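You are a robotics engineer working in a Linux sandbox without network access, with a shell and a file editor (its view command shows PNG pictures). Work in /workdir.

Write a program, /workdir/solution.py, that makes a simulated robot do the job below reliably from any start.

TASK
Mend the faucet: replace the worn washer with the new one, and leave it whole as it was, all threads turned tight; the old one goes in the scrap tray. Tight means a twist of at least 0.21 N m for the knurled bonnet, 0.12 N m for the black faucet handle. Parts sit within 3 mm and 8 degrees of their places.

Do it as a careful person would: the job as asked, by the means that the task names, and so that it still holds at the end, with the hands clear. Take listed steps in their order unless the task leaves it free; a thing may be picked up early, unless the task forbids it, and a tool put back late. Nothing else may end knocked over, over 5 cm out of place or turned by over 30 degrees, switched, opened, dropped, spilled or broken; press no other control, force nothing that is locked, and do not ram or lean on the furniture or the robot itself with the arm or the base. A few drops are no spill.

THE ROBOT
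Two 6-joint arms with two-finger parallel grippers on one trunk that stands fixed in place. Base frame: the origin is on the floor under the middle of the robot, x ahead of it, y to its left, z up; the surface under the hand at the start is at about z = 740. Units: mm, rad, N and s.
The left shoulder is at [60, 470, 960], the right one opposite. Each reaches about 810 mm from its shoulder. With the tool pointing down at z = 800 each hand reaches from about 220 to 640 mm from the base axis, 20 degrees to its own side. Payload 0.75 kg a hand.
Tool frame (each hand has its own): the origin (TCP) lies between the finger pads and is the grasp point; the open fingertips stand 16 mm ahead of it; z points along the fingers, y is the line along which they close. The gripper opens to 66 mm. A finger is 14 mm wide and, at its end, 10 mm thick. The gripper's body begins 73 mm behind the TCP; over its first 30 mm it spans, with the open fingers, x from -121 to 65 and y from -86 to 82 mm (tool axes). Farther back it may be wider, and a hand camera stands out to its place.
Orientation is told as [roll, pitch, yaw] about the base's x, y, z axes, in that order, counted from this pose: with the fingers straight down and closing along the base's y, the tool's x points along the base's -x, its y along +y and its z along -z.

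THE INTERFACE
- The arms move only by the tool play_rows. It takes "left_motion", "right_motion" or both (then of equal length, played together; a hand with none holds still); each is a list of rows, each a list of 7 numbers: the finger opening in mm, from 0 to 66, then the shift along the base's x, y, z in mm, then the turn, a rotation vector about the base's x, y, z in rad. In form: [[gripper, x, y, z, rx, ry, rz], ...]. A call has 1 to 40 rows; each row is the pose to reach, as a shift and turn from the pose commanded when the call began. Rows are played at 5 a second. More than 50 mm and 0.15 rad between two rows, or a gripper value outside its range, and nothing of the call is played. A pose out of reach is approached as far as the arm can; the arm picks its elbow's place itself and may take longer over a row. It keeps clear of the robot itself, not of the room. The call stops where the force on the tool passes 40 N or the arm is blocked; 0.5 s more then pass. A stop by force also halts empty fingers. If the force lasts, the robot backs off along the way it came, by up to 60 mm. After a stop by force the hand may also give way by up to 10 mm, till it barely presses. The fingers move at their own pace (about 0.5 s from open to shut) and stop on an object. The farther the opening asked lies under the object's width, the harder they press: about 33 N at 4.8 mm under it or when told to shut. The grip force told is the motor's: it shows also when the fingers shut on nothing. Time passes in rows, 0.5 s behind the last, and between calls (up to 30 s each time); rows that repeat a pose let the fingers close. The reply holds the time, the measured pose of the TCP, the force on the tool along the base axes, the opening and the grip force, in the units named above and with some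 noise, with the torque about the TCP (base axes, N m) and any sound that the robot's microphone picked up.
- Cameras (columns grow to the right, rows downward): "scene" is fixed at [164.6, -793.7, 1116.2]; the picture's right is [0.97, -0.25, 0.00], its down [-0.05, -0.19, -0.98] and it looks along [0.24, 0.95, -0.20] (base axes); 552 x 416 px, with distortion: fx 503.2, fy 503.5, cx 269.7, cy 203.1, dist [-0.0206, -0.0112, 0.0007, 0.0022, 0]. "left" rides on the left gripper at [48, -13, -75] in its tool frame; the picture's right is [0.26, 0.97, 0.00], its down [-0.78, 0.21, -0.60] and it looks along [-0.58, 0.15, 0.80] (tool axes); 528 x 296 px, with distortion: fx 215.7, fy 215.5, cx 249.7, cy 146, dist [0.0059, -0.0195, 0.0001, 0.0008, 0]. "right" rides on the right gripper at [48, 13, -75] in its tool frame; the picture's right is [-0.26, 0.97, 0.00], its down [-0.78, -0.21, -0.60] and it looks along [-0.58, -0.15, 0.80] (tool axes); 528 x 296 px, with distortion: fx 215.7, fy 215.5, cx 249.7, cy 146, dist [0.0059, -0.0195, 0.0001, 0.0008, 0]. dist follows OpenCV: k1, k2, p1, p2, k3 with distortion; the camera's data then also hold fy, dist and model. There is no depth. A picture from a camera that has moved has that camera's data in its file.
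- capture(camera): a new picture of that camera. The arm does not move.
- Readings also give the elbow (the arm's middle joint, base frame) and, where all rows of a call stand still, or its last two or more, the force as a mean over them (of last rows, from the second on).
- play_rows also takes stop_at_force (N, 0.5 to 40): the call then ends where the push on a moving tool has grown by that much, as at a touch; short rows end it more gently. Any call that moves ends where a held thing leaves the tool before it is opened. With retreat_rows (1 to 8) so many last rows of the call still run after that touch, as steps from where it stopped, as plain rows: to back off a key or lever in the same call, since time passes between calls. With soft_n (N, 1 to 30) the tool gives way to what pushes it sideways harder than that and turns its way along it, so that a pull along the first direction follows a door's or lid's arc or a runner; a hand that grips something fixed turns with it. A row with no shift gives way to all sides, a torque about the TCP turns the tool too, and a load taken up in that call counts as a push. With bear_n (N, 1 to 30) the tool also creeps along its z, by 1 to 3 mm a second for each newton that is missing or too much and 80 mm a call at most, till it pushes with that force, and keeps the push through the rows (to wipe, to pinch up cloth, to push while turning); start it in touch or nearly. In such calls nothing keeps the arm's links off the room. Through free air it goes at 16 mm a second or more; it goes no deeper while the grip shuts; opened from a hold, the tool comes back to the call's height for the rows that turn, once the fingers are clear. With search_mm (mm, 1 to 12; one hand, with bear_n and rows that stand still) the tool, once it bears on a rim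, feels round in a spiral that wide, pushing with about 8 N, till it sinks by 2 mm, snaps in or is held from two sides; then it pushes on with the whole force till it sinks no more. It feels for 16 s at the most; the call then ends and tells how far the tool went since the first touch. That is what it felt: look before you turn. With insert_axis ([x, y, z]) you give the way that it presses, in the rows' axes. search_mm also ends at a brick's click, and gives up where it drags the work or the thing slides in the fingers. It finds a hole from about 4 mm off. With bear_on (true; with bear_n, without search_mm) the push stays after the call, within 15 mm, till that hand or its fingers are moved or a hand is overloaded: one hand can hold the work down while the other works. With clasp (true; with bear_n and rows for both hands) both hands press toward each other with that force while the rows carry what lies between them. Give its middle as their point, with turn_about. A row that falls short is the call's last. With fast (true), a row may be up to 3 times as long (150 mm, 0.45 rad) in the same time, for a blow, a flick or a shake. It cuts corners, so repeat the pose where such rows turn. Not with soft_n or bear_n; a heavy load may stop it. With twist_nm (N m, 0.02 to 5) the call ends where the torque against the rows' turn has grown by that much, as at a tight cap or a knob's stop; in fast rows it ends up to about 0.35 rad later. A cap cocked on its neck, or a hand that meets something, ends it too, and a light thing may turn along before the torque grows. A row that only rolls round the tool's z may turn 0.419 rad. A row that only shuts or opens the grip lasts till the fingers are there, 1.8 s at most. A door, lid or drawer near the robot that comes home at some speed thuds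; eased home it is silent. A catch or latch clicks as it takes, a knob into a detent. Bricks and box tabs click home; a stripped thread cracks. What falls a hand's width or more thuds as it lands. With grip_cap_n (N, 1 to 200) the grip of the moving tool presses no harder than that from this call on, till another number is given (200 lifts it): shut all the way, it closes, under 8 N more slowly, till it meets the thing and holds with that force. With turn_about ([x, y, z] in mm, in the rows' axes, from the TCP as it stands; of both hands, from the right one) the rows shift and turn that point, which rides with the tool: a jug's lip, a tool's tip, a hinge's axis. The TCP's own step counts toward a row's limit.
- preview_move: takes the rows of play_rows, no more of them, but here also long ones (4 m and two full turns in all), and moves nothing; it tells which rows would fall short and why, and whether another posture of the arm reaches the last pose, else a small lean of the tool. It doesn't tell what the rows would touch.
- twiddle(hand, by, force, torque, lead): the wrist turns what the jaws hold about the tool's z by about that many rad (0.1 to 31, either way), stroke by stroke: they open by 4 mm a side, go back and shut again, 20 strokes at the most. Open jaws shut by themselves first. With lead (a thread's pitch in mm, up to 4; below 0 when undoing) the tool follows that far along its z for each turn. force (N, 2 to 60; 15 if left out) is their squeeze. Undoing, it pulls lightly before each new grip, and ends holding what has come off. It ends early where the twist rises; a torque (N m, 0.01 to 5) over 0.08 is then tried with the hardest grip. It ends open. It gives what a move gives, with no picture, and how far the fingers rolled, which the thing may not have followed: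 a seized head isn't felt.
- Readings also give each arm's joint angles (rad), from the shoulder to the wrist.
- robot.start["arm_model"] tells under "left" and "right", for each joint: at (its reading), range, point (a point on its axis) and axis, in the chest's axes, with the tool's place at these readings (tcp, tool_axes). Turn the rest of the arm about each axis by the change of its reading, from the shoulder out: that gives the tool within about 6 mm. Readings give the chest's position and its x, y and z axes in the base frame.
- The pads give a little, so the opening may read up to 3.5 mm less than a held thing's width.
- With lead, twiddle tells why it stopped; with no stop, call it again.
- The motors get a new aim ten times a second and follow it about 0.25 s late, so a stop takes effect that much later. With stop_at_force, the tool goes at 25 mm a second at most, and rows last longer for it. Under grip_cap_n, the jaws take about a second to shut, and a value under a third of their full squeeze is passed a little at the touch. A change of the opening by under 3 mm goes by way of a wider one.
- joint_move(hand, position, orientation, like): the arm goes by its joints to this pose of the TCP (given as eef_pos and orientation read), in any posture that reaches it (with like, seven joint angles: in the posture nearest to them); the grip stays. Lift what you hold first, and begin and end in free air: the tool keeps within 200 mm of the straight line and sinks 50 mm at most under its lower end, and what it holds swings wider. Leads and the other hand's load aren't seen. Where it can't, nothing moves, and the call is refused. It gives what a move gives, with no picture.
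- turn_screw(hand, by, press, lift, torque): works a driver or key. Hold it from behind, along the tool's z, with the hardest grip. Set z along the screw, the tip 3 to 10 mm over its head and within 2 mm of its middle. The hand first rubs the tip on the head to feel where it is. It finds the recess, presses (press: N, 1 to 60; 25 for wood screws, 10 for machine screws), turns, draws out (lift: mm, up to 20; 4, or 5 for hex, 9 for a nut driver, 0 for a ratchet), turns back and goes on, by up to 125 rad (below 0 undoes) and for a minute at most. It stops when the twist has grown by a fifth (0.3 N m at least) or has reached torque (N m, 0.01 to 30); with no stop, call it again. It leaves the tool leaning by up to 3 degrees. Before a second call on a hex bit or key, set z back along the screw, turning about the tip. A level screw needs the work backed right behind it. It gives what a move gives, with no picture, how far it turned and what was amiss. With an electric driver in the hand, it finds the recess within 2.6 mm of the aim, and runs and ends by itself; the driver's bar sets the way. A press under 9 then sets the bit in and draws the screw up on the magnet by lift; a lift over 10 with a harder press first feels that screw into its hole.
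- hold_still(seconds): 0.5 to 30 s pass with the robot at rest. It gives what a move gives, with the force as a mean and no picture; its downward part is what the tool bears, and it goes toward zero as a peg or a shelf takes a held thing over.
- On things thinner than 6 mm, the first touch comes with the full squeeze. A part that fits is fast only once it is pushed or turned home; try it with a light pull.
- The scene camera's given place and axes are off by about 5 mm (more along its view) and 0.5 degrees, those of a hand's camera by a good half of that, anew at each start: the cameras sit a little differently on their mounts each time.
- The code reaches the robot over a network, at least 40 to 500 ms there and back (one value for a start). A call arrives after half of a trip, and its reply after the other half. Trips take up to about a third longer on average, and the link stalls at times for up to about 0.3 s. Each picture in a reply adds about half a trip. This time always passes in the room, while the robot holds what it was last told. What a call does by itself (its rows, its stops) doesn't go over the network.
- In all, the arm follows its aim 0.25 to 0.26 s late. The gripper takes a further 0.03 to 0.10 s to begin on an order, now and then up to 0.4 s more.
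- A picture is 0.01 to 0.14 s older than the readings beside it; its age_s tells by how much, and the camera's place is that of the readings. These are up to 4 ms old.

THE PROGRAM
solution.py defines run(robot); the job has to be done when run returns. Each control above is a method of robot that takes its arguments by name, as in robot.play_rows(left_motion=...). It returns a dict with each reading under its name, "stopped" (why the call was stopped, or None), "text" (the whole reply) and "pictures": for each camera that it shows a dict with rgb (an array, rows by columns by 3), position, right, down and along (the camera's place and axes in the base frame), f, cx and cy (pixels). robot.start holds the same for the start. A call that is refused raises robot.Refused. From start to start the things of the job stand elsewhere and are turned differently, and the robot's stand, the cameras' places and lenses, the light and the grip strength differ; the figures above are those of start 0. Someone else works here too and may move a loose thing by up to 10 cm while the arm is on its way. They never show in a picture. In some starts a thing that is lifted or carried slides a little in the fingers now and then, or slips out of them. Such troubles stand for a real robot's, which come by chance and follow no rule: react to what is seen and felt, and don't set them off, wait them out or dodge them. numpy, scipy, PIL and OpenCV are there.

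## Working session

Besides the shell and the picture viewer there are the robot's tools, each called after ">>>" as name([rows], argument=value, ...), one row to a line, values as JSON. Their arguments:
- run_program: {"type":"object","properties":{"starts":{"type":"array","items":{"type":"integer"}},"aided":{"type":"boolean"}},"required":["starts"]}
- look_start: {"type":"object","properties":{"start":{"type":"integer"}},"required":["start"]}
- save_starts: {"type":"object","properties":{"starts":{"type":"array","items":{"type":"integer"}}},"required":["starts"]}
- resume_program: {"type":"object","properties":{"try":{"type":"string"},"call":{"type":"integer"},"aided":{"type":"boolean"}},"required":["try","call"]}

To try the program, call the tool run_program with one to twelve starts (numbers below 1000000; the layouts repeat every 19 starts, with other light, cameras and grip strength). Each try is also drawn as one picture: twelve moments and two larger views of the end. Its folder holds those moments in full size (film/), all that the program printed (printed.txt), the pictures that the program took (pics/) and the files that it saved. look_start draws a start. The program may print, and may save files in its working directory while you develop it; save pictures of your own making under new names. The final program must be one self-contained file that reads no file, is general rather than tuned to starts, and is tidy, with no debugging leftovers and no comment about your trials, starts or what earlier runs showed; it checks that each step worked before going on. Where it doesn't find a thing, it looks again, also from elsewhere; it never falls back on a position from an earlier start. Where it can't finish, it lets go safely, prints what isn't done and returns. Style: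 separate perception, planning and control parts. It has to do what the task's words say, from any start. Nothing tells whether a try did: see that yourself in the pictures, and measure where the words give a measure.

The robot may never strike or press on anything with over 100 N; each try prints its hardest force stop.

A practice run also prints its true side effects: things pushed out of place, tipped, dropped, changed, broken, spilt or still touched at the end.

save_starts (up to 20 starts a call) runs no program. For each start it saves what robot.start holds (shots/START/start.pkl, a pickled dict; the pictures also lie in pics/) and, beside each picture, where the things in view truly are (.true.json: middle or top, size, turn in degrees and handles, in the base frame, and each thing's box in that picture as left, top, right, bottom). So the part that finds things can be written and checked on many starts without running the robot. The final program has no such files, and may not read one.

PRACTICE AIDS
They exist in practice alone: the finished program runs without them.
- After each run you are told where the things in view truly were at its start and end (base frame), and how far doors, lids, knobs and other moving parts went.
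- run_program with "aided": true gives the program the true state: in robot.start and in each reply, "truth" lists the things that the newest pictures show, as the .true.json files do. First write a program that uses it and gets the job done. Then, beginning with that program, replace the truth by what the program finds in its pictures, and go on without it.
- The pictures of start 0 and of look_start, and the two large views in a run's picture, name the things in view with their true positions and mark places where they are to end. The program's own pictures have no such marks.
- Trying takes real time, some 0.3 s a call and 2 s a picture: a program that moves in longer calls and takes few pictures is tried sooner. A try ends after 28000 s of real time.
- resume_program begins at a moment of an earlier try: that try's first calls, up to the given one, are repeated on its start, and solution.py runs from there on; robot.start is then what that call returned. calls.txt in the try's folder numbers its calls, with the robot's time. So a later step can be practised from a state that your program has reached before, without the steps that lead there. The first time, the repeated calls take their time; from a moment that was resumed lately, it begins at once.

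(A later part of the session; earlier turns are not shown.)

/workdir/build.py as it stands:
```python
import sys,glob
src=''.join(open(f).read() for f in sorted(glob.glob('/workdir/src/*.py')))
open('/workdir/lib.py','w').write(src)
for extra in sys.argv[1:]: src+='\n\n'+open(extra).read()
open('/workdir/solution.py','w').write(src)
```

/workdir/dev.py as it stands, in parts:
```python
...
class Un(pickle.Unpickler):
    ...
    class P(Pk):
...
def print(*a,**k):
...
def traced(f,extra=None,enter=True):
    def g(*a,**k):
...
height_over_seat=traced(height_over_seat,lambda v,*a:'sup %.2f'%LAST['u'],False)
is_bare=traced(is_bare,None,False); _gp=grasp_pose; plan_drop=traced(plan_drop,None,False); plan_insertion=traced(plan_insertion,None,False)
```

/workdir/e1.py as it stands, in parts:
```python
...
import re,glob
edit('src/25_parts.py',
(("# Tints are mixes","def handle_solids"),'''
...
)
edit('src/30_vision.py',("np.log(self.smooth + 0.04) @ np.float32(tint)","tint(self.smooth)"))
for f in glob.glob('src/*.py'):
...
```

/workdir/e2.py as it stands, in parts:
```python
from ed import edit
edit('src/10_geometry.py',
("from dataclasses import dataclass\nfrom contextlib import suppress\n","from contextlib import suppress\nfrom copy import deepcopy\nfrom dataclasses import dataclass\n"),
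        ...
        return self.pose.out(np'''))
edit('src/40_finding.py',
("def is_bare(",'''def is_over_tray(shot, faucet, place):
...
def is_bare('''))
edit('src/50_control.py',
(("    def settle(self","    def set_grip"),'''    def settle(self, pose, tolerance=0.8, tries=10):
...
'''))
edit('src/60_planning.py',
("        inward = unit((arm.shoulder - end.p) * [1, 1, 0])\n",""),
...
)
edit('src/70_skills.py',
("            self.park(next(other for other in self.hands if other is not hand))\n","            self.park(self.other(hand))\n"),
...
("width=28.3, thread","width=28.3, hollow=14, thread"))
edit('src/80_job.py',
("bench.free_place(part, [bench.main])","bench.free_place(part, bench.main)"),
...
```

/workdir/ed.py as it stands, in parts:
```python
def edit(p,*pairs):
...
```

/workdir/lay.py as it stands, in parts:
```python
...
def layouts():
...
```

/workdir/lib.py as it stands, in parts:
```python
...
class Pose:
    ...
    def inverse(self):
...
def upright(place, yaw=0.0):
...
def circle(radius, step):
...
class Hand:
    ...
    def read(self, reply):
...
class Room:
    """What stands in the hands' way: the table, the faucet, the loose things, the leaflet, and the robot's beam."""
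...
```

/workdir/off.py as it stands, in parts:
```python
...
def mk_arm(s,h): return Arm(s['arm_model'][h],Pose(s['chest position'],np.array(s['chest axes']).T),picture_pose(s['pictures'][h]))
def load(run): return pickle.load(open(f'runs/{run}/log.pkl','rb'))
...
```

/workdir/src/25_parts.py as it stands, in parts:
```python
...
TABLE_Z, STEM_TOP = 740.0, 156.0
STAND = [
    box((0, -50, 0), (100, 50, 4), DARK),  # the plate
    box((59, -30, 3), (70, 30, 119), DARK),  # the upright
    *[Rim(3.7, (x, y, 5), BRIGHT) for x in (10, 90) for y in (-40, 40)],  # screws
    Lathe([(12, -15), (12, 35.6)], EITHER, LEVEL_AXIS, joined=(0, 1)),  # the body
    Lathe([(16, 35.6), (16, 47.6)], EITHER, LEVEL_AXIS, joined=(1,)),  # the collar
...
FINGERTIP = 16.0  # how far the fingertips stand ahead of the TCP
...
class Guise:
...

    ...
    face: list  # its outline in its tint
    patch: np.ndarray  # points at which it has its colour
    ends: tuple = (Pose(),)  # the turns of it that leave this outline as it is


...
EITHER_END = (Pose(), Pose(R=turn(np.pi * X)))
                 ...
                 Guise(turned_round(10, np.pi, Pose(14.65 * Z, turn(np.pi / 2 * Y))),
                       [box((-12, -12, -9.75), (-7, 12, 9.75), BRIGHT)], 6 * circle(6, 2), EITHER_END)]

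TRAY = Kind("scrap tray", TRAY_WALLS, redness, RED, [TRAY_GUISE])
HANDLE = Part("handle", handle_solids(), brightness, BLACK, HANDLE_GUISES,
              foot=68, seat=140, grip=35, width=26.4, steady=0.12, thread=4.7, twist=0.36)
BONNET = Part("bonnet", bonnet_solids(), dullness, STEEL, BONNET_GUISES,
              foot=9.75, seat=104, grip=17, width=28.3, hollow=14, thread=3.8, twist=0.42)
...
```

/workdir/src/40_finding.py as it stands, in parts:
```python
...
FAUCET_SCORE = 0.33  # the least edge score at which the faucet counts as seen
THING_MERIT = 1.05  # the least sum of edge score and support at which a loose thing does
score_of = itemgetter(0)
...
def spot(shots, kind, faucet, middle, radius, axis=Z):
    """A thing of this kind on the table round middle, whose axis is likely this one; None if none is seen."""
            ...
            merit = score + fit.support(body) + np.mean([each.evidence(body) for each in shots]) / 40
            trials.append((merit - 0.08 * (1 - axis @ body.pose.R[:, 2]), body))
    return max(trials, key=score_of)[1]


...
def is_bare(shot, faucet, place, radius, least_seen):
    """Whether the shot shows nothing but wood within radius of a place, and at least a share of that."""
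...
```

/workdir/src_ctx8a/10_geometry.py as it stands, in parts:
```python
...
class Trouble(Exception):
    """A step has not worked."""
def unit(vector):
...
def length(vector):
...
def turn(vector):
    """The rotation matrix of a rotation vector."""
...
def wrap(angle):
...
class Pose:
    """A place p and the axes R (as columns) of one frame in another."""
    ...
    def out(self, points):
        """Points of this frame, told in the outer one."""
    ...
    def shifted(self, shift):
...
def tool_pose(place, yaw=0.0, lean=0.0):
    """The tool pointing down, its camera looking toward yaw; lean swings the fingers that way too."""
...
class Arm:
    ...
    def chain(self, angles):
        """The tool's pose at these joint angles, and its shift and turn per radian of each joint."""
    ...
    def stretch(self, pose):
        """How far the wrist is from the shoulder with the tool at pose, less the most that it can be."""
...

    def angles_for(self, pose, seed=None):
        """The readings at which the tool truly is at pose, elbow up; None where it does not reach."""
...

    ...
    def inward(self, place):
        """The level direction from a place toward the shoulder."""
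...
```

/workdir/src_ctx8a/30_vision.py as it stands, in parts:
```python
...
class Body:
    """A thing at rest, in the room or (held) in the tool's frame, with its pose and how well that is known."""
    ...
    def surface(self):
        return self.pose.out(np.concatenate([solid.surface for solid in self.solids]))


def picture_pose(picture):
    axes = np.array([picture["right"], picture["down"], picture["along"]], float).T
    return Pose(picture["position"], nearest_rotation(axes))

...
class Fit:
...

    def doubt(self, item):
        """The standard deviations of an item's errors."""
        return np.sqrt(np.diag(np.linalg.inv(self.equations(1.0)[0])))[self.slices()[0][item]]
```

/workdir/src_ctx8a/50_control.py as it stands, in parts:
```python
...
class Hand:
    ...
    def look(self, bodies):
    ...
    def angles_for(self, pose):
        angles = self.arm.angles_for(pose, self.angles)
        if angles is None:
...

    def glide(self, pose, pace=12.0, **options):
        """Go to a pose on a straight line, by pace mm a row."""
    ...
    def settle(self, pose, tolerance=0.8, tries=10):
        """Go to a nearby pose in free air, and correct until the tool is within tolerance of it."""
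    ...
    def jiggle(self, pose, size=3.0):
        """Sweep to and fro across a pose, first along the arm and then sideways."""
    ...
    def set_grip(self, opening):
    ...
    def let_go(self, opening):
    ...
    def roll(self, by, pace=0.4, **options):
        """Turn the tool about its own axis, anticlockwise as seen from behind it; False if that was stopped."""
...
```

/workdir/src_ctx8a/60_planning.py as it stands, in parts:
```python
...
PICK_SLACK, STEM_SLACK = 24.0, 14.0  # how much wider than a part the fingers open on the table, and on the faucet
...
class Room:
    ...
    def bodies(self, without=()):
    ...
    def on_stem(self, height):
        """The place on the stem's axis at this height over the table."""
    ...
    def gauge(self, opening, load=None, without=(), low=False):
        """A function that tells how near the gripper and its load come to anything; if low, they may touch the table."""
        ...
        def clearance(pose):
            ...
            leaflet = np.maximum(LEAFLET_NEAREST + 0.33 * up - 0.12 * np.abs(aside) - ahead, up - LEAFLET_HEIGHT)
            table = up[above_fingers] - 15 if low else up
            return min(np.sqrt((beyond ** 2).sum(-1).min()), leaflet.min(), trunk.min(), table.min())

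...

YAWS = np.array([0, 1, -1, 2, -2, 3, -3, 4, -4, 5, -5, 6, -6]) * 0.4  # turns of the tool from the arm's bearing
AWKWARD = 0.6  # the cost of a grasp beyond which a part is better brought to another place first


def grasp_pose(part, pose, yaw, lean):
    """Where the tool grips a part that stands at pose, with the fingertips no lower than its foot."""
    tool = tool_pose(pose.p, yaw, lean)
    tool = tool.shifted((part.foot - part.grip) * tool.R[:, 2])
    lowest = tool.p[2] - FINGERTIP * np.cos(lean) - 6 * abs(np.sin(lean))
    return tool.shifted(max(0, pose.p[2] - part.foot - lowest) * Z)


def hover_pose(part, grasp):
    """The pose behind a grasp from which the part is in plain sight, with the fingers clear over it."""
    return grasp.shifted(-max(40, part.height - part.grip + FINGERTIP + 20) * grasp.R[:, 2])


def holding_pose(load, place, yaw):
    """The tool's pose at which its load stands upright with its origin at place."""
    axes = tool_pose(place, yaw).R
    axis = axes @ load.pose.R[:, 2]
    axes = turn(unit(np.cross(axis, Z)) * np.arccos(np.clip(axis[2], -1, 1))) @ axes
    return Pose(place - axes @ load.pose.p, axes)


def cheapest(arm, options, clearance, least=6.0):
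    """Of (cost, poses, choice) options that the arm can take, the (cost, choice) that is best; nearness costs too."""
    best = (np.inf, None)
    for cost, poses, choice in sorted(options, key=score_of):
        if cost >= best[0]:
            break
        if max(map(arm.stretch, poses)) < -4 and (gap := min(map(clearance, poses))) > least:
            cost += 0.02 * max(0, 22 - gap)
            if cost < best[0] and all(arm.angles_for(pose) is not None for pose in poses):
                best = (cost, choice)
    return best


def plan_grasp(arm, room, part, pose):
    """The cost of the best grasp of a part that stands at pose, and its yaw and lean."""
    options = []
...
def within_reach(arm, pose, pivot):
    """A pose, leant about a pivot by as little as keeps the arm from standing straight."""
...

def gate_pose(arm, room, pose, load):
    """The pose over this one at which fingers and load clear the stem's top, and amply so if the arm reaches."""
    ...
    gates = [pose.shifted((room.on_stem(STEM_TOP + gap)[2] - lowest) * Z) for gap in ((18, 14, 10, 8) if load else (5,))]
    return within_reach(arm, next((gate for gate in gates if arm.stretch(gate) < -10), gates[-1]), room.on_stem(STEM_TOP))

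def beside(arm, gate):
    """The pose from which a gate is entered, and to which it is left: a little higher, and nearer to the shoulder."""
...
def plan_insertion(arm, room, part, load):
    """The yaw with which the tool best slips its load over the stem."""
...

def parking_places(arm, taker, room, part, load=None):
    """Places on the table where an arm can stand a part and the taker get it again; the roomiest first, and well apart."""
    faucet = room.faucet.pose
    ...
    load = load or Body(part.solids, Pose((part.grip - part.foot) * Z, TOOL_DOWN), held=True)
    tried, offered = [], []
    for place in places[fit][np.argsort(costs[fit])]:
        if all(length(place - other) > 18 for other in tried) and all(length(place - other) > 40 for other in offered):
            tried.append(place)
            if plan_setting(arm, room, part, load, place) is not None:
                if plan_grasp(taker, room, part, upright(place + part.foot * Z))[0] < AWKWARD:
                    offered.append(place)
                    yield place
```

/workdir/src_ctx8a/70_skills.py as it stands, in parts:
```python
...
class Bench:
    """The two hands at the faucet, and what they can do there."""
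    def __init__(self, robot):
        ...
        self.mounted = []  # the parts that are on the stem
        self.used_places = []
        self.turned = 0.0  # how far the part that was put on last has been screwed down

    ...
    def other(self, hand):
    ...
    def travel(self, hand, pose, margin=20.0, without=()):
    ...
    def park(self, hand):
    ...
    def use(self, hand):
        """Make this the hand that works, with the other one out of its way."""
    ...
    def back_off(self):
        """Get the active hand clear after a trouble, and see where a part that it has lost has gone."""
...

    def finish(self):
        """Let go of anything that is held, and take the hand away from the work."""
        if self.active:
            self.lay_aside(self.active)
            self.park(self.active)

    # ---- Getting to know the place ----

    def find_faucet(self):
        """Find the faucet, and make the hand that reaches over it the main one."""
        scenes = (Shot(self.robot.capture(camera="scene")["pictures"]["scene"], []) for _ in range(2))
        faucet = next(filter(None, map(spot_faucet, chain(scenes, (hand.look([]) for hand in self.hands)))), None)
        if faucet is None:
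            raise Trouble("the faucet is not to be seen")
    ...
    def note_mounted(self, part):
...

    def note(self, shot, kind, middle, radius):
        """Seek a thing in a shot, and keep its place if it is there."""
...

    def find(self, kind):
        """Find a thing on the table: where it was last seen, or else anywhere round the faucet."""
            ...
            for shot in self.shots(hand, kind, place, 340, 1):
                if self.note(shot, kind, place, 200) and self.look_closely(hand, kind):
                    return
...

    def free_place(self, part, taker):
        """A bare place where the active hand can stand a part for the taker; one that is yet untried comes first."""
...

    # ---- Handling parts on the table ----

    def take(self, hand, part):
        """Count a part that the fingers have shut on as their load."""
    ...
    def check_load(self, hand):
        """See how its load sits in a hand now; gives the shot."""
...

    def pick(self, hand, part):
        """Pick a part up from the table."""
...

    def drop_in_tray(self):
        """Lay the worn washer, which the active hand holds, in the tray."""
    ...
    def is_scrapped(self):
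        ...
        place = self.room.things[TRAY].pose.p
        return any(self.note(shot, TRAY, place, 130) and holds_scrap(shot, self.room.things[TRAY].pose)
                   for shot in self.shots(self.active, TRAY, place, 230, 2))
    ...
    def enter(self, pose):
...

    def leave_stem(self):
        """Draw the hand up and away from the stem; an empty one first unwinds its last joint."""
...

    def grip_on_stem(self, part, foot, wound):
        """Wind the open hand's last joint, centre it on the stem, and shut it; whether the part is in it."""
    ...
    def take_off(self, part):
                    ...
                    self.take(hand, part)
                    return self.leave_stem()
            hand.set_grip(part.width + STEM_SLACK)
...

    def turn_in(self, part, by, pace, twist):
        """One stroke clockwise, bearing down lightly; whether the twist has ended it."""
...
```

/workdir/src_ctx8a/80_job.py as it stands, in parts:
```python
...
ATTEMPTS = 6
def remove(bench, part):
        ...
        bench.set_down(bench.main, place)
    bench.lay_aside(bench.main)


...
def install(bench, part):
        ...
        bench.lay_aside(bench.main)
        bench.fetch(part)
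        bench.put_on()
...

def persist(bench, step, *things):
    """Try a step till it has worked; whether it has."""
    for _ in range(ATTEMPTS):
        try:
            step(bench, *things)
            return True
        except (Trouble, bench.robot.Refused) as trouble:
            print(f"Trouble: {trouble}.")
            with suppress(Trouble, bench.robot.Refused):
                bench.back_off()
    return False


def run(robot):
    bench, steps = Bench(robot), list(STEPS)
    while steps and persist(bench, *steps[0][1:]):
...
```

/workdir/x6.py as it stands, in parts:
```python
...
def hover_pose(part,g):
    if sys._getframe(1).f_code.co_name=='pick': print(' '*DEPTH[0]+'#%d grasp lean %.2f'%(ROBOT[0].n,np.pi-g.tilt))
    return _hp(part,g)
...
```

View /workdir/v/m.png

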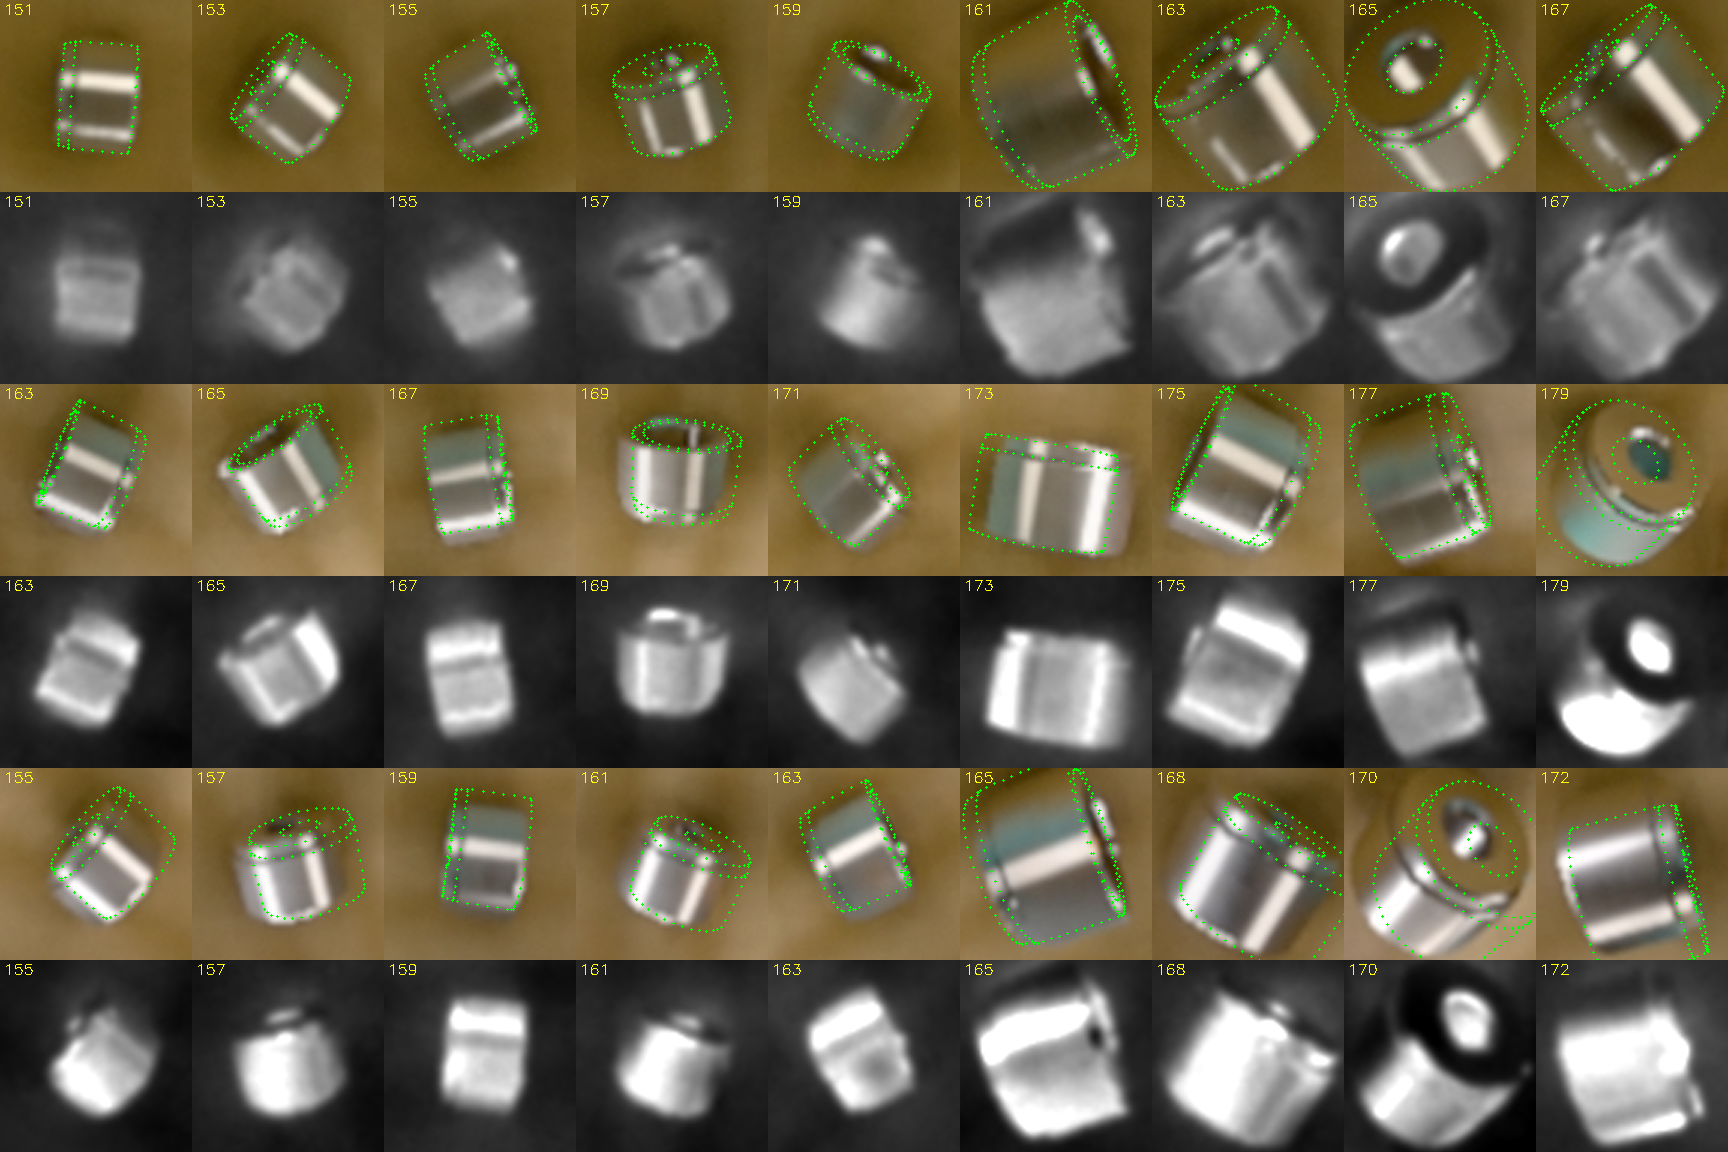

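```bash
cd /workdir && cat > e3.py <<'E'
from ed import edit
edit('src/10_geometry.py',
('''    def angles_for(self, pose, seed=None):''','''    def within_reach(self, pose, pivot, spare=9.0):
        """A pose, leant about a pivot by as little as keeps the arm this far from standing straight."""
        lean = turn(np.clip((self.stretch(pose) + spare) / 190, 0, 0.1) * np.cross(Z, self.inward(pose.p)))
        return Pose(pivot + lean @ (pose.p - pivot), lean @ pose.R)

    def angles_for(self, pose, seed=None):'''))
edit('src/25_parts.py',
('''    ends: tuple = (Pose(),)  # the turns of it that leave this outline as it is
''','''    ends: tuple = (Pose(),)  # the turns of it that leave this outline much as it is
    faint: float = 0.0  # an allowance for an outline that shows badly
'''),
('''6 * circle(6, 2), EITHER_END)]''','''6 * circle(6, 2), EITHER_END, faint=0.2)]'''))
edit('src/30_vision.py',
('''        return self.pose.out(np.concatenate([solid.surface for solid in self.solids]))
''','''        return self.pose.out(np.concatenate([solid.surface for solid in self.solids]))

    @property
    def bottom(self):
        return self.surface[:, 2].min()
'''),
(('''
    def doubt(self, item):''','''

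# ====XX'''[:0] or None),''))
edit('src/40_finding.py',
('merit - 0.08 * (1','merit + guise.faint - 0.08 * (1'),
('the least sum of edge score and support at which a loose thing does','the least sum of edge score, support and evidence at which a loose thing does'))
edit('src/50_control.py',
('angles = self.arm.angles_for(pose, self.angles)','angles = self.arm.angles_for(self.arm.within_reach(pose, pose.p, 3), self.angles)'))
edit('src/60_planning.py',
('table = up[above_fingers] - 15 if low else up','table = up[above_fingers] if low else up'),
(('YAWS = ','def cheapest'),'''YAWS = np.array([0, 1, -1, 2, -2, 3, -3, 4, -4, 5, -5, 6, -6]) * 0.4  # turns of the tool from the arm's bearing
LEANS = np.arange(-5, 8) * 0.1  # those at which the tool can grip something on the table
AWKWARD = 0.6  # the cost of a grasp beyond which a part is better brought to another place first
FALLEN = 0.5  # a part that is tilted by more does not stand on its foot
ON_ITS_SIDE = (np.pi / 2, 1.8, 1.9, 2.0)  # tilts from which a part that is let go comes to lie


def grasp_pose(part, body, yaw, lean):
    """Where the tool grips a part on the table, with the fingertips no lower than the part."""
    tool = tool_pose(body.pose.p, yaw, lean)
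    deepest = (body.pose.p[2] - body.bottom - 6 * abs(np.sin(lean))) / np.cos(lean) - FINGERTIP
    return tool.shifted(min(part.foot - part.grip, deepest) * tool.R[:, 2])


def hover_pose(part, grasp):
    """The pose behind a grasp from which the part is in plain sight, with the fingers clear over it."""
    return grasp.shifted(-max(40, part.height - part.grip + FINGERTIP + 20) * grasp.R[:, 2])


def holding_pose(load, place, yaw, tilt=0.0):
    """The tool's pose at which its load has its origin at place, and is upright but for this tilt."""
    axes = tool_pose(place, yaw).R
    axis = axes @ load.pose.R[:, 2]
    axes = turn(unit(np.cross(axis, Z)) * (np.arccos(np.clip(axis[2], -1, 1)) - tilt)) @ axes
    return Pose(place - axes @ load.pose.p, axes)


def setting_pose(load, place, yaw, tilt):
    """The tool's pose at which its load touches the table at place."""
    pose = holding_pose(load, place, yaw, tilt)
    points = pose.out(load.surface)
    return pose.shifted(place - np.r_[points[:, :2].mean(0), points[:, 2].min()])


def setting_tilts(part):
    """The tilts at which a part may be let go, the best first: one that cannot be stood up is laid on its side."""
    return (0, part.steady / 2, part.steady) + ON_ITS_SIDE


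def is_deep(load):
    """Whether the fingers hold a part by more than its upper edge."""
    return load.pose.p[2] < FINGERTIP + 2


'''),
(('def plan_grasp','def gate_pose'),'''def plan_grasp(arm, room, part, body):
    """The cost of the best grasp of a part, and its yaw and lean: the fingers point to its foot as nearly as can be."""
    bearing, axis, options = arm.bearing(body.pose.p), body.pose.R[:, 2], []
    sides = YAWS if abs(axis[2]) > 0.5 else wrap(np.arctan2(axis[1], axis[0]) - bearing + np.array([0, np.pi]))
    for side, lean in product(sides, LEANS):
        grasp = grasp_pose(part, body, bearing + side, lean)
        askew = np.arccos(np.clip(-axis @ grasp.R[:, 2], -1, 1)) - max(0, body.pose.tilt - LEANS[-1])
        options.append((askew + 0.05 * abs(side), (grasp, hover_pose(part, grasp)), (bearing + side, lean)))
    return cheapest(arm, options, room.gauge(part.width + PICK_SLACK, without=[part], low=True))


def plan_setting(arm, room, part, load, place, tilts):
    """The yaw with which the tool best sets its load down at a place, and which of these tilts the load then has."""
    options = []
    for side, tilt in product(YAWS, tilts):
        choice = (arm.bearing(place) + side, tilt)
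        pose = setting_pose(load, place, *choice)
        poses = (pose.shifted(-12 * Z), pose.shifted(50 * Z), hover_pose(part, pose))
        options.append((10 * tilt + 0.05 * abs(side), poses, choice))
    return cheapest(arm, options, room.gauge(part.width + PICK_SLACK, without=[part], low=True))[1]


'''),
('    return within_reach(arm, next((gate for gate in gates if arm.stretch(gate) < -10), gates[-1]), room.on_stem(STEM_TOP))',
 '    gate = next((gate for gate in gates if arm.stretch(gate) < -10), gates[-1])\n    return arm.within_reach(gate, room.on_stem(STEM_TOP))'),
('def parking_places(arm, taker, room, part, load=None):\n    """Places on the table where an arm can stand a part and the taker get it again; the roomiest first, and well apart."""',
 'def parking_places(arm, taker, room, part, load=None):\n    """Places, well apart, where an arm can set a part down for the taker; first the roomiest at which it stands."""'),
(('    tried, offered = [], []',None),'''    tried, offered = [], []
    for place in places[fit][np.argsort(costs[fit])]:
        if all(length(place - other) > 18 for other in tried):
            tried.append(place)
    for tilt, place in product(setting_tilts(part), tried):
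        if all(length(place - other) > 40 for other in offered) and plan_setting(arm, room, part, load, place, [tilt]):
            if plan_grasp(taker, room, part, Body(part.solids, Pose(place + part.foot * Z)))[0] < AWKWARD:
                offered.append(place)
                yield place


'''))
edit('src/70_skills.py',
('        self.used_places = []\n','        self.doubtful_places = []  # where setting a part down has not worked\n'),
(('    def finish(self):','    # ---- Getting to know'),'''    def finish(self):
        """Let go of anything that is held, by feel if no place is seen to be free, and take the hand away."""
        hand = self.active
        if hand is None:
            return
        with suppress(Trouble):
            self.lay_aside(hand)
        if hand.load and not hand.has_lost_load:
            for place in self.likely_places(hand.part, hand)[:1]:
                self.set_down(hand, place, by_feel=True)
        self.park(hand)

'''),
(('    def note(self','    def find(self'),'''    def note(self, shots, kind, middle, radius, axis=Z):
        """Seek a thing in some shots, and keep its place if it is there."""
        if body := spot(shots, kind, self.room.faucet.pose, middle, radius, axis):
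            self.room.things[kind] = body
        return body

    def look_closely(self, hand, kind):
        """Seek a thing round its last place; one that has fallen over is looked at from three sides."""
        last, shots, body = self.room.things[kind].pose, [], None
        for shot in self.shots(hand, kind, last.p, 260 if kind is TRAY else 190, 3):
            shots.append(shot)
            body = self.note(shots, kind, last.p, 130, last.R[:, 2])
            if body and max(last.tilt, body.pose.tilt) < FALLEN:
                break
        return body is not None

'''),
('self.note(shot, kind, place, 200)','self.note([shot], kind, place, 200)'),
('self.note(shot, TRAY, place, 130)','self.note([shot], TRAY, place, 130)'),
(('    def free_place','    # ---- Handling parts on the table'),'''    def likely_places(self, part, taker):
        """Places where the active hand might set a part down for the taker; those that have failed come last."""
        places = islice(parking_places(self.active.arm, taker.arm, self.room, part, self.active.load), 6)
        return sorted(places, key=lambda place: sum(length(place - other) < 20 for other in self.doubtful_places))

    def free_place(self, part, taker):
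        """The first of the likely places that is seen to be bare."""
        for place in self.likely_places(part, taker):
            shots = self.shots(self.active, None, place, 240, 1)
            if any(is_bare(shot, self.room.faucet.pose, place, 35, 0.3 if self.active.load else 0.7) for shot in shots):
                return place
        raise Trouble(f"there is no free place for the {part.name}")

'''),
(('    def pick(self','    def drop_in_tray'),'''    def hover(self, hand, part):
        """Bring a hand over a part on the table, following it if it has moved; gives the grasp."""
        for _ in range(4):
            body = self.room.things[part]
            choice = plan_grasp(hand.arm, self.room, part, body)[1]
            if choice is None:
                raise Trouble(f"the {part.name} is out of the {hand.side} hand's reach")
            self.travel(hand, hover_pose(part, grasp_pose(part, body, *choice)))
            if body.pose.tilt > FALLEN:  # how it lies is better known from the three sides than from here
                return grasp_pose(part, body, *choice)
            seen = self.note([hand.look(self.room.bodies(without=[part]))], part, body.pose.p, 45)
            if not seen or seen.pose.tilt > FALLEN:
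                break
            if length(seen.pose.p - body.pose.p) < 8:
                return grasp_pose(part, seen, *choice)
        raise Trouble(f"the {part.name} is not as it was seen")

    def pick(self, hand, part):
        """Pick a part up from the table; if it slides nearly out of the fingers, set it back."""
        self.use(hand)
        hand.set_grip(part.width + PICK_SLACK)
        grasp, body, table = self.hover(hand, part), self.room.things[part], self.room.faucet.pose.p[2]
        hand.settle(grasp.shifted(-8 * grasp.R[:, 2]), 1.2)
        hand.sink(grasp.shifted((table - body.bottom) * Z))  # down to whatever the part stands on
        hand.set_grip(0)
        if abs(hand.opening - part.width) > 4:
            raise Trouble(f"the fingers have missed the {part.name}")
        self.take(hand, part)
        hand.glide(hand.pose.shifted(40 * Z), 8)
        self.check_load(hand)
        if not is_deep(hand.load):
            self.set_down(hand, np.r_[body.pose.p[:2], table])

    def set_down(self, hand, place, by_feel=False):
        """Set the part in a hand down on the table, as upright as can be."""
        part = hand.part
        self.doubtful_places.append(place)
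        choice = plan_setting(hand.arm, self.room, part, hand.load, place, setting_tilts(part))
        if choice is None:
            raise Trouble(f"the {part.name} cannot be set down there")
        self.travel(hand, setting_pose(hand.load, place, *choice).shifted(40 * Z))
        if not (is_bare(self.check_load(hand), self.room.faucet.pose, place, 30, 0) or by_feel):
            raise Trouble(f"the place for the {part.name} is no longer free")
        pose = setting_pose(hand.load, place, *choice)
        hand.settle(pose.shifted((30 if by_feel else 10) * Z), 1.5)
        if hand.sink(pose.shifted(-10 * Z)) > 16 and not by_feel:
            raise Trouble(f"the {part.name} does not get down to the table")
        self.room.things[part] = Body(part.solids, hand.pose @ hand.load.pose)
        self.doubtful_places.pop()
        hand.let_go(part.width + PICK_SLACK)
        hand.glide(hover_pose(part, hand.pose))

    def lay_aside(self, taker):
        """Set what the active hand holds, if anything, down on the table."""
        if self.active.load:
            self.set_down(self.active, self.free_place(self.active.part, taker))

    def picker(self, part):
        """The main hand, unless the other one reaches a part much better and can bring it nearer."""
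        hands = self.main, self.other(self.main)
        costs = [plan_grasp(hand.arm, self.room, part, self.room.things[part])[0] for hand in hands]
        places = parking_places(hands[1].arm, hands[0].arm, self.room, part)
        return hands[bool(costs[0] > max(AWKWARD, costs[1]) and list(islice(places, 1)))]

    def fetch(self, part):
        """Get a part from the table into the main hand, ready for the stem; till then, set it down and grip it anew."""
        main = self.main
        for _ in range(6):
            self.lay_aside(main)
            self.use(main)
            self.find(part)
            self.pick(self.picker(part), part)
            if main.load and main.load.pose.tilt > np.pi - 0.7 and plan_insertion(main.arm, self.room, part, main.load):
                return
        raise Trouble(f"the {part.name} does not get into the fingers as it should")

'''),
(('    def leave_stem','    def grip_on_stem'),'''    def rise(self):
        """Draw the hand up till it is clear of the stem, or its load is seen to slide out of it."""
        hand, start = self.main, self.main.pose
        for _ in range(5):
            gate = gate_pose(hand.arm, self.room, start, hand.load)
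            if hand.pose.p[2] > gate.p[2] - 2:
                break
            hand.glide(gate.shifted(Z), 6, free=gate.p[2] - hand.pose.p[2] < 8)
            if hand.load:
                self.check_load(hand)
                if not is_deep(hand.load):
                    break

    def leave_stem(self):
        """Draw the hand up and away from the stem; an empty one first unwinds its last joint."""
        hand = self.main
        if not hand.load:
            hand.roll(-hand.wound)
        self.rise()
        hand.glide(beside(hand.arm, hand.pose))

'''),
(('                    return self.leave_stem()','    def turn_in'),'''                    self.rise()
                    if is_deep(hand.load):
                        return self.leave_stem()
                    self.slip_over(hand.yaw)
            hand.set_grip(part.width + STEM_SLACK)
        raise Trouble(f"the {part.name} does not come off")

    def over_stem(self, yaw, foot, offset=(0, 0, 0)):
        """The pose at which the main hand holds its load on the stem's axis, with the foot at this height."""
        hand = self.main
        pose = holding_pose(hand.load, self.room.on_stem(foot + hand.part.foot) + offset, yaw)
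        return hand.arm.within_reach(pose, self.room.on_stem(foot))

    def put_on(self):
        """Bring the part in the main hand to the stem, and slip it over."""
        hand, part = self.main, self.main.part
        yaw = plan_insertion(hand.arm, self.room, part, hand.load)
        if yaw is None:
            raise Trouble(f"the {part.name} does not reach the stem as it is held")
        self.travel(hand, beside(hand.arm, gate_pose(hand.arm, self.room, self.over_stem(yaw, part.seat), hand.load)))
        self.check_load(hand)
        self.enter(self.over_stem(yaw, part.seat))
        self.slip_over(yaw)

    def slip_over(self, yaw):
        """Feel the part in the main hand down over the stem, to its seat or its thread, and let go of it."""
        hand, part = self.main, self.main.part
        start, rest = STEM_TOP - part.hollow + 4, part.seat + part.thread

        def sink(offset):
            return rest - 3 + hand.sink(self.over_stem(yaw, rest - 3, offset), 5)

        for offset in chain([(0, 0, 0)] * 2, 1.5 * circle(1.5, 1.2), 3 * circle(3, 1.7)):
            hand.glide(self.over_stem(yaw, start, offset), 6, free=False)
            self.check_load(hand)
            hand.settle(self.over_stem(yaw, start, offset), 0.6)
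            height = sink(offset)
            for _ in range(3):
                if rest + 4 < height < STEM_TOP - 3:
                    hand.jiggle(self.over_stem(yaw, height - 5, offset))
                    height = sink(offset)
            if height < rest + 4:
                hand.let_go(part.width + STEM_SLACK)
                return self.note_mounted(part)
        raise Trouble(f"the {part.name} does not go onto the stem")

'''))
edit('src/80_job.py',
('''        bench.lay_aside(bench.main)
        bench.fetch(part)''','''        bench.fetch(part)'''),
(('def persist','def run'),'''def persist(bench, step, *things):
    """Try a step till it has worked; whether it has."""
    troubles = (Trouble, bench.robot.Refused, np.linalg.LinAlgError)
    for _ in range(ATTEMPTS):
        try:
            step(bench, *things)
            return True
        except troubles as trouble:
            print(f"Trouble: {trouble}.")
            with suppress(*troubles):
                bench.back_off()
    return False


'''))
E
python e3.py; tail -12 src/30_vision.py; python build.py && python lint.py | grep -v shadows | head -50
```

```text
        if shot not in self.shots:
            self.shots.append(shot)
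            self.sought[shot] = []
        if tint:
            self.snap(shot, body, tint)
        self.sought[shot].append(body)
        self.refine([shot])

    def support(self, body):
        """The share of a body's outline that lies on edges, over all shots."""
        counts = np.array([shot.support(body) for shot in self.shots if body in self.sought[shot]]).sum(0)
        return counts[0] / max(counts[1], 10)
unused local .gathered k
unused local .Hull.outline facing
unused local .Shot.outline eye
unused local .Hand.glide start
unused local .route seconds
unused local .gate_pose lowest
unused globals {'run'}
unknown attrs {'play_rows', 'joint_move', 'standard_normal', 'neighbors', 'default_rng', 'capture', 'simplices', 'Refused'}
long lines 17 134 lines 2007
```

```bash
cd /workdir && python - <<'E'
from ed import edit
edit('src/70_skills.py',('''        grasp, body, table = self.hover(hand, part), self.room.things[part], self.room.faucet.pose.p[2]
''','''        grasp = self.hover(hand, part)
        body, table = self.room.things[part], self.room.faucet.pose.p[2]
'''))
edit('build.py',("src=''.join(open(f).read() for f in sorted(glob.glob('/workdir/src/*.py')))","src='\\n\\n\\n'.join(open(f).read().strip('\\n') for f in sorted(glob.glob('/workdir/src/*.py')))+'\\n'"))
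edit('x6.py',("=='pick'","=='hover'"))
edit('dev.py',("is_bare=traced(is_bare,None,False);","is_bare=traced(is_bare,None,False); Bench.slip_over=traced(Bench.slip_over);"))
E
python build.py; cat > t55.py <<'E'
from lay import *
import sys
L=layouts(); rng=np.random.default_rng(int(sys.argv[1]))
I=lambda p:None if p is None else tuple(int(x) for x in p[:2])
class H: pass
for st in (list(map(int,sys.argv[2:])) or range(19)):
    s0=pickle.load(open(f'shots/{st}/start.pkl','rb')); tr=L[st]
    arms={h:mk_arm(s0,h) for h in('left','right')}
    F=np.r_[tr['knurled bonnet']['centre'][:2],740]; main=min(arms,key=lambda h:length(arms[h].shoulder-F)); A=arms[main]; B=arms['left' if main=='right' else 'right']
    for part,mode in ((HANDLE,'lie'),(HANDLE,'lie'),(BONNET,'ud'),(BONNET,'lie')):
        t0=time.time(); room=Room(Body(STAND,upright(F)))
        room.things[TRAY]=Body(TRAY.solids,upright(np.r_[tr['scrap tray']['centre'][:2],740],np.radians(tr['scrap tray']['yaw'])))
        if part is BONNET: room.things[HANDLE]=Body(HANDLE.solids,Pose(next(parking_places(A,A,room,HANDLE))+68*Z))
        def lying(p,hd): return Body(part.solids,Pose(np.r_[p[:2],740+(13.8 if part is HANDLE else 14.65)],turn(hd*Z)@turn(1.55*Y)))
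        obs=np.concatenate([b.surface for b in room.bodies()])[:,:2]
        while True:
            p=F+(rng.uniform(-200,60),rng.uniform(-220,120)*(1 if main=='right' else -1),0)
            body=lying(p,rng.uniform(0,7)) if mode=='lie' else Body(part.solids,Pose(p+9.75*Z,turn(np.pi*X)))
            if np.linalg.norm(body.surface[::5,None,:2]-obs,axis=2).min()>4: break
        room.things[part]=body; out=[]; ok=False
        for it in range(6):
            body=room.things[part]; g=[plan_grasp(a,room,part,body) for a in (A,B)]
            k=int(g[0][0]>max(AWKWARD,g[1][0]) and bool(list(islice(parking_places(B,A,room,part),1)))); arm=(A,B)[k]
            if g[k][1] is None: out.append('NOGRASP'); break
            G=grasp_pose(part,body,*g[k][1]); load=Body(part.solids,G.inverse()@body.pose,held=True); room.things.pop(part)
            out.append('%s[%.1f,%.1f]'%('MH'[k],wrap(g[k][1][0]-arm.bearing(body.pose.p)),g[k][1][1]))
            if k==0 and load.pose.tilt>np.pi-.7 and plan_insertion(A,room,part,load): ok=True; break
            pl=next(parking_places(arm,A,room,part,load),None)
            if pl is None: out.append('NOPLACE'); break
            yaw,tilt=plan_setting(arm,room,part,load,pl,setting_tilts(part)); S=setting_pose(load,pl,yaw,tilt); P=S@load.pose
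            out.append('set%s[%.1f,%.1f]t%.1f'%(I(pl),yaw-arm.bearing(pl),(np.pi-S.tilt)*np.sign(S.R[2,0]*-1),tilt))
            room.things[part]=Body(part.solids,Pose(pl+part.foot*Z)) if tilt<1 else lying(P.p,np.arctan2(P.R[1,2],P.R[0,2]))
        print(st,part.name,mode,I(p),'OK' if ok else 'FAIL',*out,'%.0fs'%(time.time()-t0),flush=True)
E
(OMP_NUM_THREADS=1 timeout 550 python t55.py 1 0 1 2 3 4 5 6 7 8 > v/h.txt 2>&1 &) ; OMP_NUM_THREADS=1 timeout 550 python t55.py 2 9 10 11 12 13 14 15 16 17 18 > v/b.txt 2>&1; sleep 5; cat v/h.txt v/b.txt
```

```text
0 handle lie (333, 93) OK H[-1.2,0.7] set(265, -10)[2.4,-0.8]t0.0 M[-1.6,0.0] 2s
0 handle lie (446, -123) FAIL NOGRASP 0s
0 bonnet ud (342, -220) OK M[0.4,0.7] set(395, -260)[0.4,-0.5]t1.9 M[0.4,0.7] set(395, -260)[-2.0,-0.5]t0.3 M[0.0,0.0] 20s
0 bonnet lie (234, -92) FAIL NOGRASP 1s
1 handle lie (268, 4) OK M[-0.0,-0.3] set(395, 220)[0.0,-0.3]t1.6 M[0.0,0.3] set(395, 220)[0.4,0.3]t1.6 M[0.4,0.6] set(395, 220)[2.0,-0.9]t0.1 M[0.0,0.0] 33s
1 handle lie (326, -73) OK H[2.6,0.3] set(265, -40)[1.2,0.3]t1.6 H[1.2,0.7] set(265, -40)[-1.6,-0.8]t0.0 M[1.2,0.0] 11s
1 bonnet ud (271, 205) OK M[-0.8,0.7] set(285, 220)[2.4,-0.5]t1.9 M[2.4,0.5] set(285, 220)[2.4,-0.4]t0.6 M[0.4,0.0] 27s
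1 bonnet lie (362, -4) FAIL NOGRASP 0s
2 handle lie (319, -258) OK M[0.7,0.7] set(305, -140)[-2.4,-0.8]t0.0 M[0.4,0.0] 1s
2 handle lie (422, 12) FAIL NOGRASP 0s
2 bonnet ud (322, -186) OK M[0.4,0.7] set(305, -250)[-1.6,-0.5]t1.9 M[-1.6,0.2] set(305, -250)[0.4,0.2]t1.6 M[0.4,0.3] set(305, -250)[0.8,0.3]t1.6 M[0.8,0.7] set(305, -250)[-1.6,-0.5]t0.3 M[0.0,0.0] 64s
2 bonnet lie (201, -60) FAIL NOGRASP 1s
3 handle lie (466, -106) FAIL NOGRASP 0s
3 handle lie (339, -216) OK M[2.4,0.5] set(395, -230)[0.4,0.5]t1.6 M[0.4,0.7] set(395, -230)[1.6,-0.8]t0.0 M[0.8,0.0] 36s
3 bonnet ud (409, -179) OK M[-1.6,0.7] set(385, -100)[0.8,-0.5]t1.9 M[0.8,0.0] set(385, -100)[-0.8,0.0]t1.6 M[-0.8,0.7] set(385, -100)[0.8,-0.5]t0.3 M[-0.8,0.0] 84s
3 bonnet lie (306, -151) OK M[-0.8,-0.1] set(385, -100)[0.8,-0.1]t1.6 M[0.8,-0.5] set(385, -100)[-0.4,0.7]t0.3 M[-0.8,0.0] 47s
4 handle lie (464, -28) OK H[-0.8,0.5] set(325, 0)[0.0,0.5]t1.6 M[1.1,0.3] set(405, -240)[0.4,0.3]t1.6 M[0.4,0.7] set(405, -240)[-1.6,-0.8]t0.0 M[-0.4,0.0] 47s
4 handle lie (313, -68) FAIL NOGRASP 0s
4 bonnet ud (466, -308) OK M[0.4,0.7] set(295, -190)[0.8,-0.5]t1.9 M[0.8,0.4] set(295, -190)[0.8,-0.5]t0.6 M[0.0,0.0] 59s
4 bonnet lie (464, -274) OK M[2.2,0.0] set(295, -190)[0.4,-0.0]t1.6 M[0.4,-0.4] set(295, -190)[-2.4,0.5]t0.6 M[0.0,0.0] 52s
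5 handle lie (282, -94) OK H[-0.7,0.7] set(325, -10)[2.0,-0.8]t0.0 M[0.4,0.0] 1s
5 handle lie (303, -328) OK M[1.3,-0.4] set(315, -200)[0.8,1.1]t0.0 M[0.8,0.0] 1s
9 handle lie (318, -178) OK M[1.7,0.7] set(365, -150)[-2.0,-0.8]t0.0 M[-0.8,0.0] 1s
9 handle lie (273, -75) OK M[0.9,0.7] set(365, -150)[-2.0,-0.8]t0.0 M[-0.8,0.0] 1s
9 bonnet ud (298, -261) FAIL M[0.8,0.7] set(275, -90)[0.0,-0.5]t1.9 M[-0.0,0.0] set(275, -90)[-0.8,0.0]t1.6 M[-0.8,0.0] set(275, -90)[-0.8,0.0]t1.6 M[-0.8,0.0] set(275, -90)[-0.8,0.0]t1.6 M[-0.8,0.0] set(275, -90)[-0.8,0.0]t1.6 M[-0.8,0.0] set(275, -90)[-0.8,0.0]t1.6 165s
9 bonnet lie (321, -56) OK M[-0.2,0.4] set(275, -90)[0.0,-0.5]t0.6 M[-0.8,0.0] 21s
10 handle lie (289, -132) OK M[0.6,0.7] set(365, -150)[-2.4,-0.8]t0.0 M[0.8,0.0] 1s
10 handle lie (359, -64) OK M[2.7,-0.2] set(365, -150)[0.8,-0.2]t1.6 M[0.8,0.5] set(365, -150)[0.4,0.5]t1.6 M[0.4,0.7] set(365, -150)[-2.4,-0.8]t0.0 M[0.8,0.0] 56s
10 bonnet ud (427, -146) FAIL M[1.6,0.6] set(275, -90)[0.0,-0.5]t2.0 M[0.0,0.0] set(275, -90)[-0.8,0.0]t1.6 M[-0.8,0.0] set(275, -90)[-0.8,0.0]t1.6 M[-0.8,0.0] set(275, -90)[-0.8,0.0]t1.6 M[-0.8,0.0] set(275, -90)[-0.8,0.0]t1.6 M[-0.8,0.0] set(275, -90)[-0.8,0.0]t1.6 159s
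```

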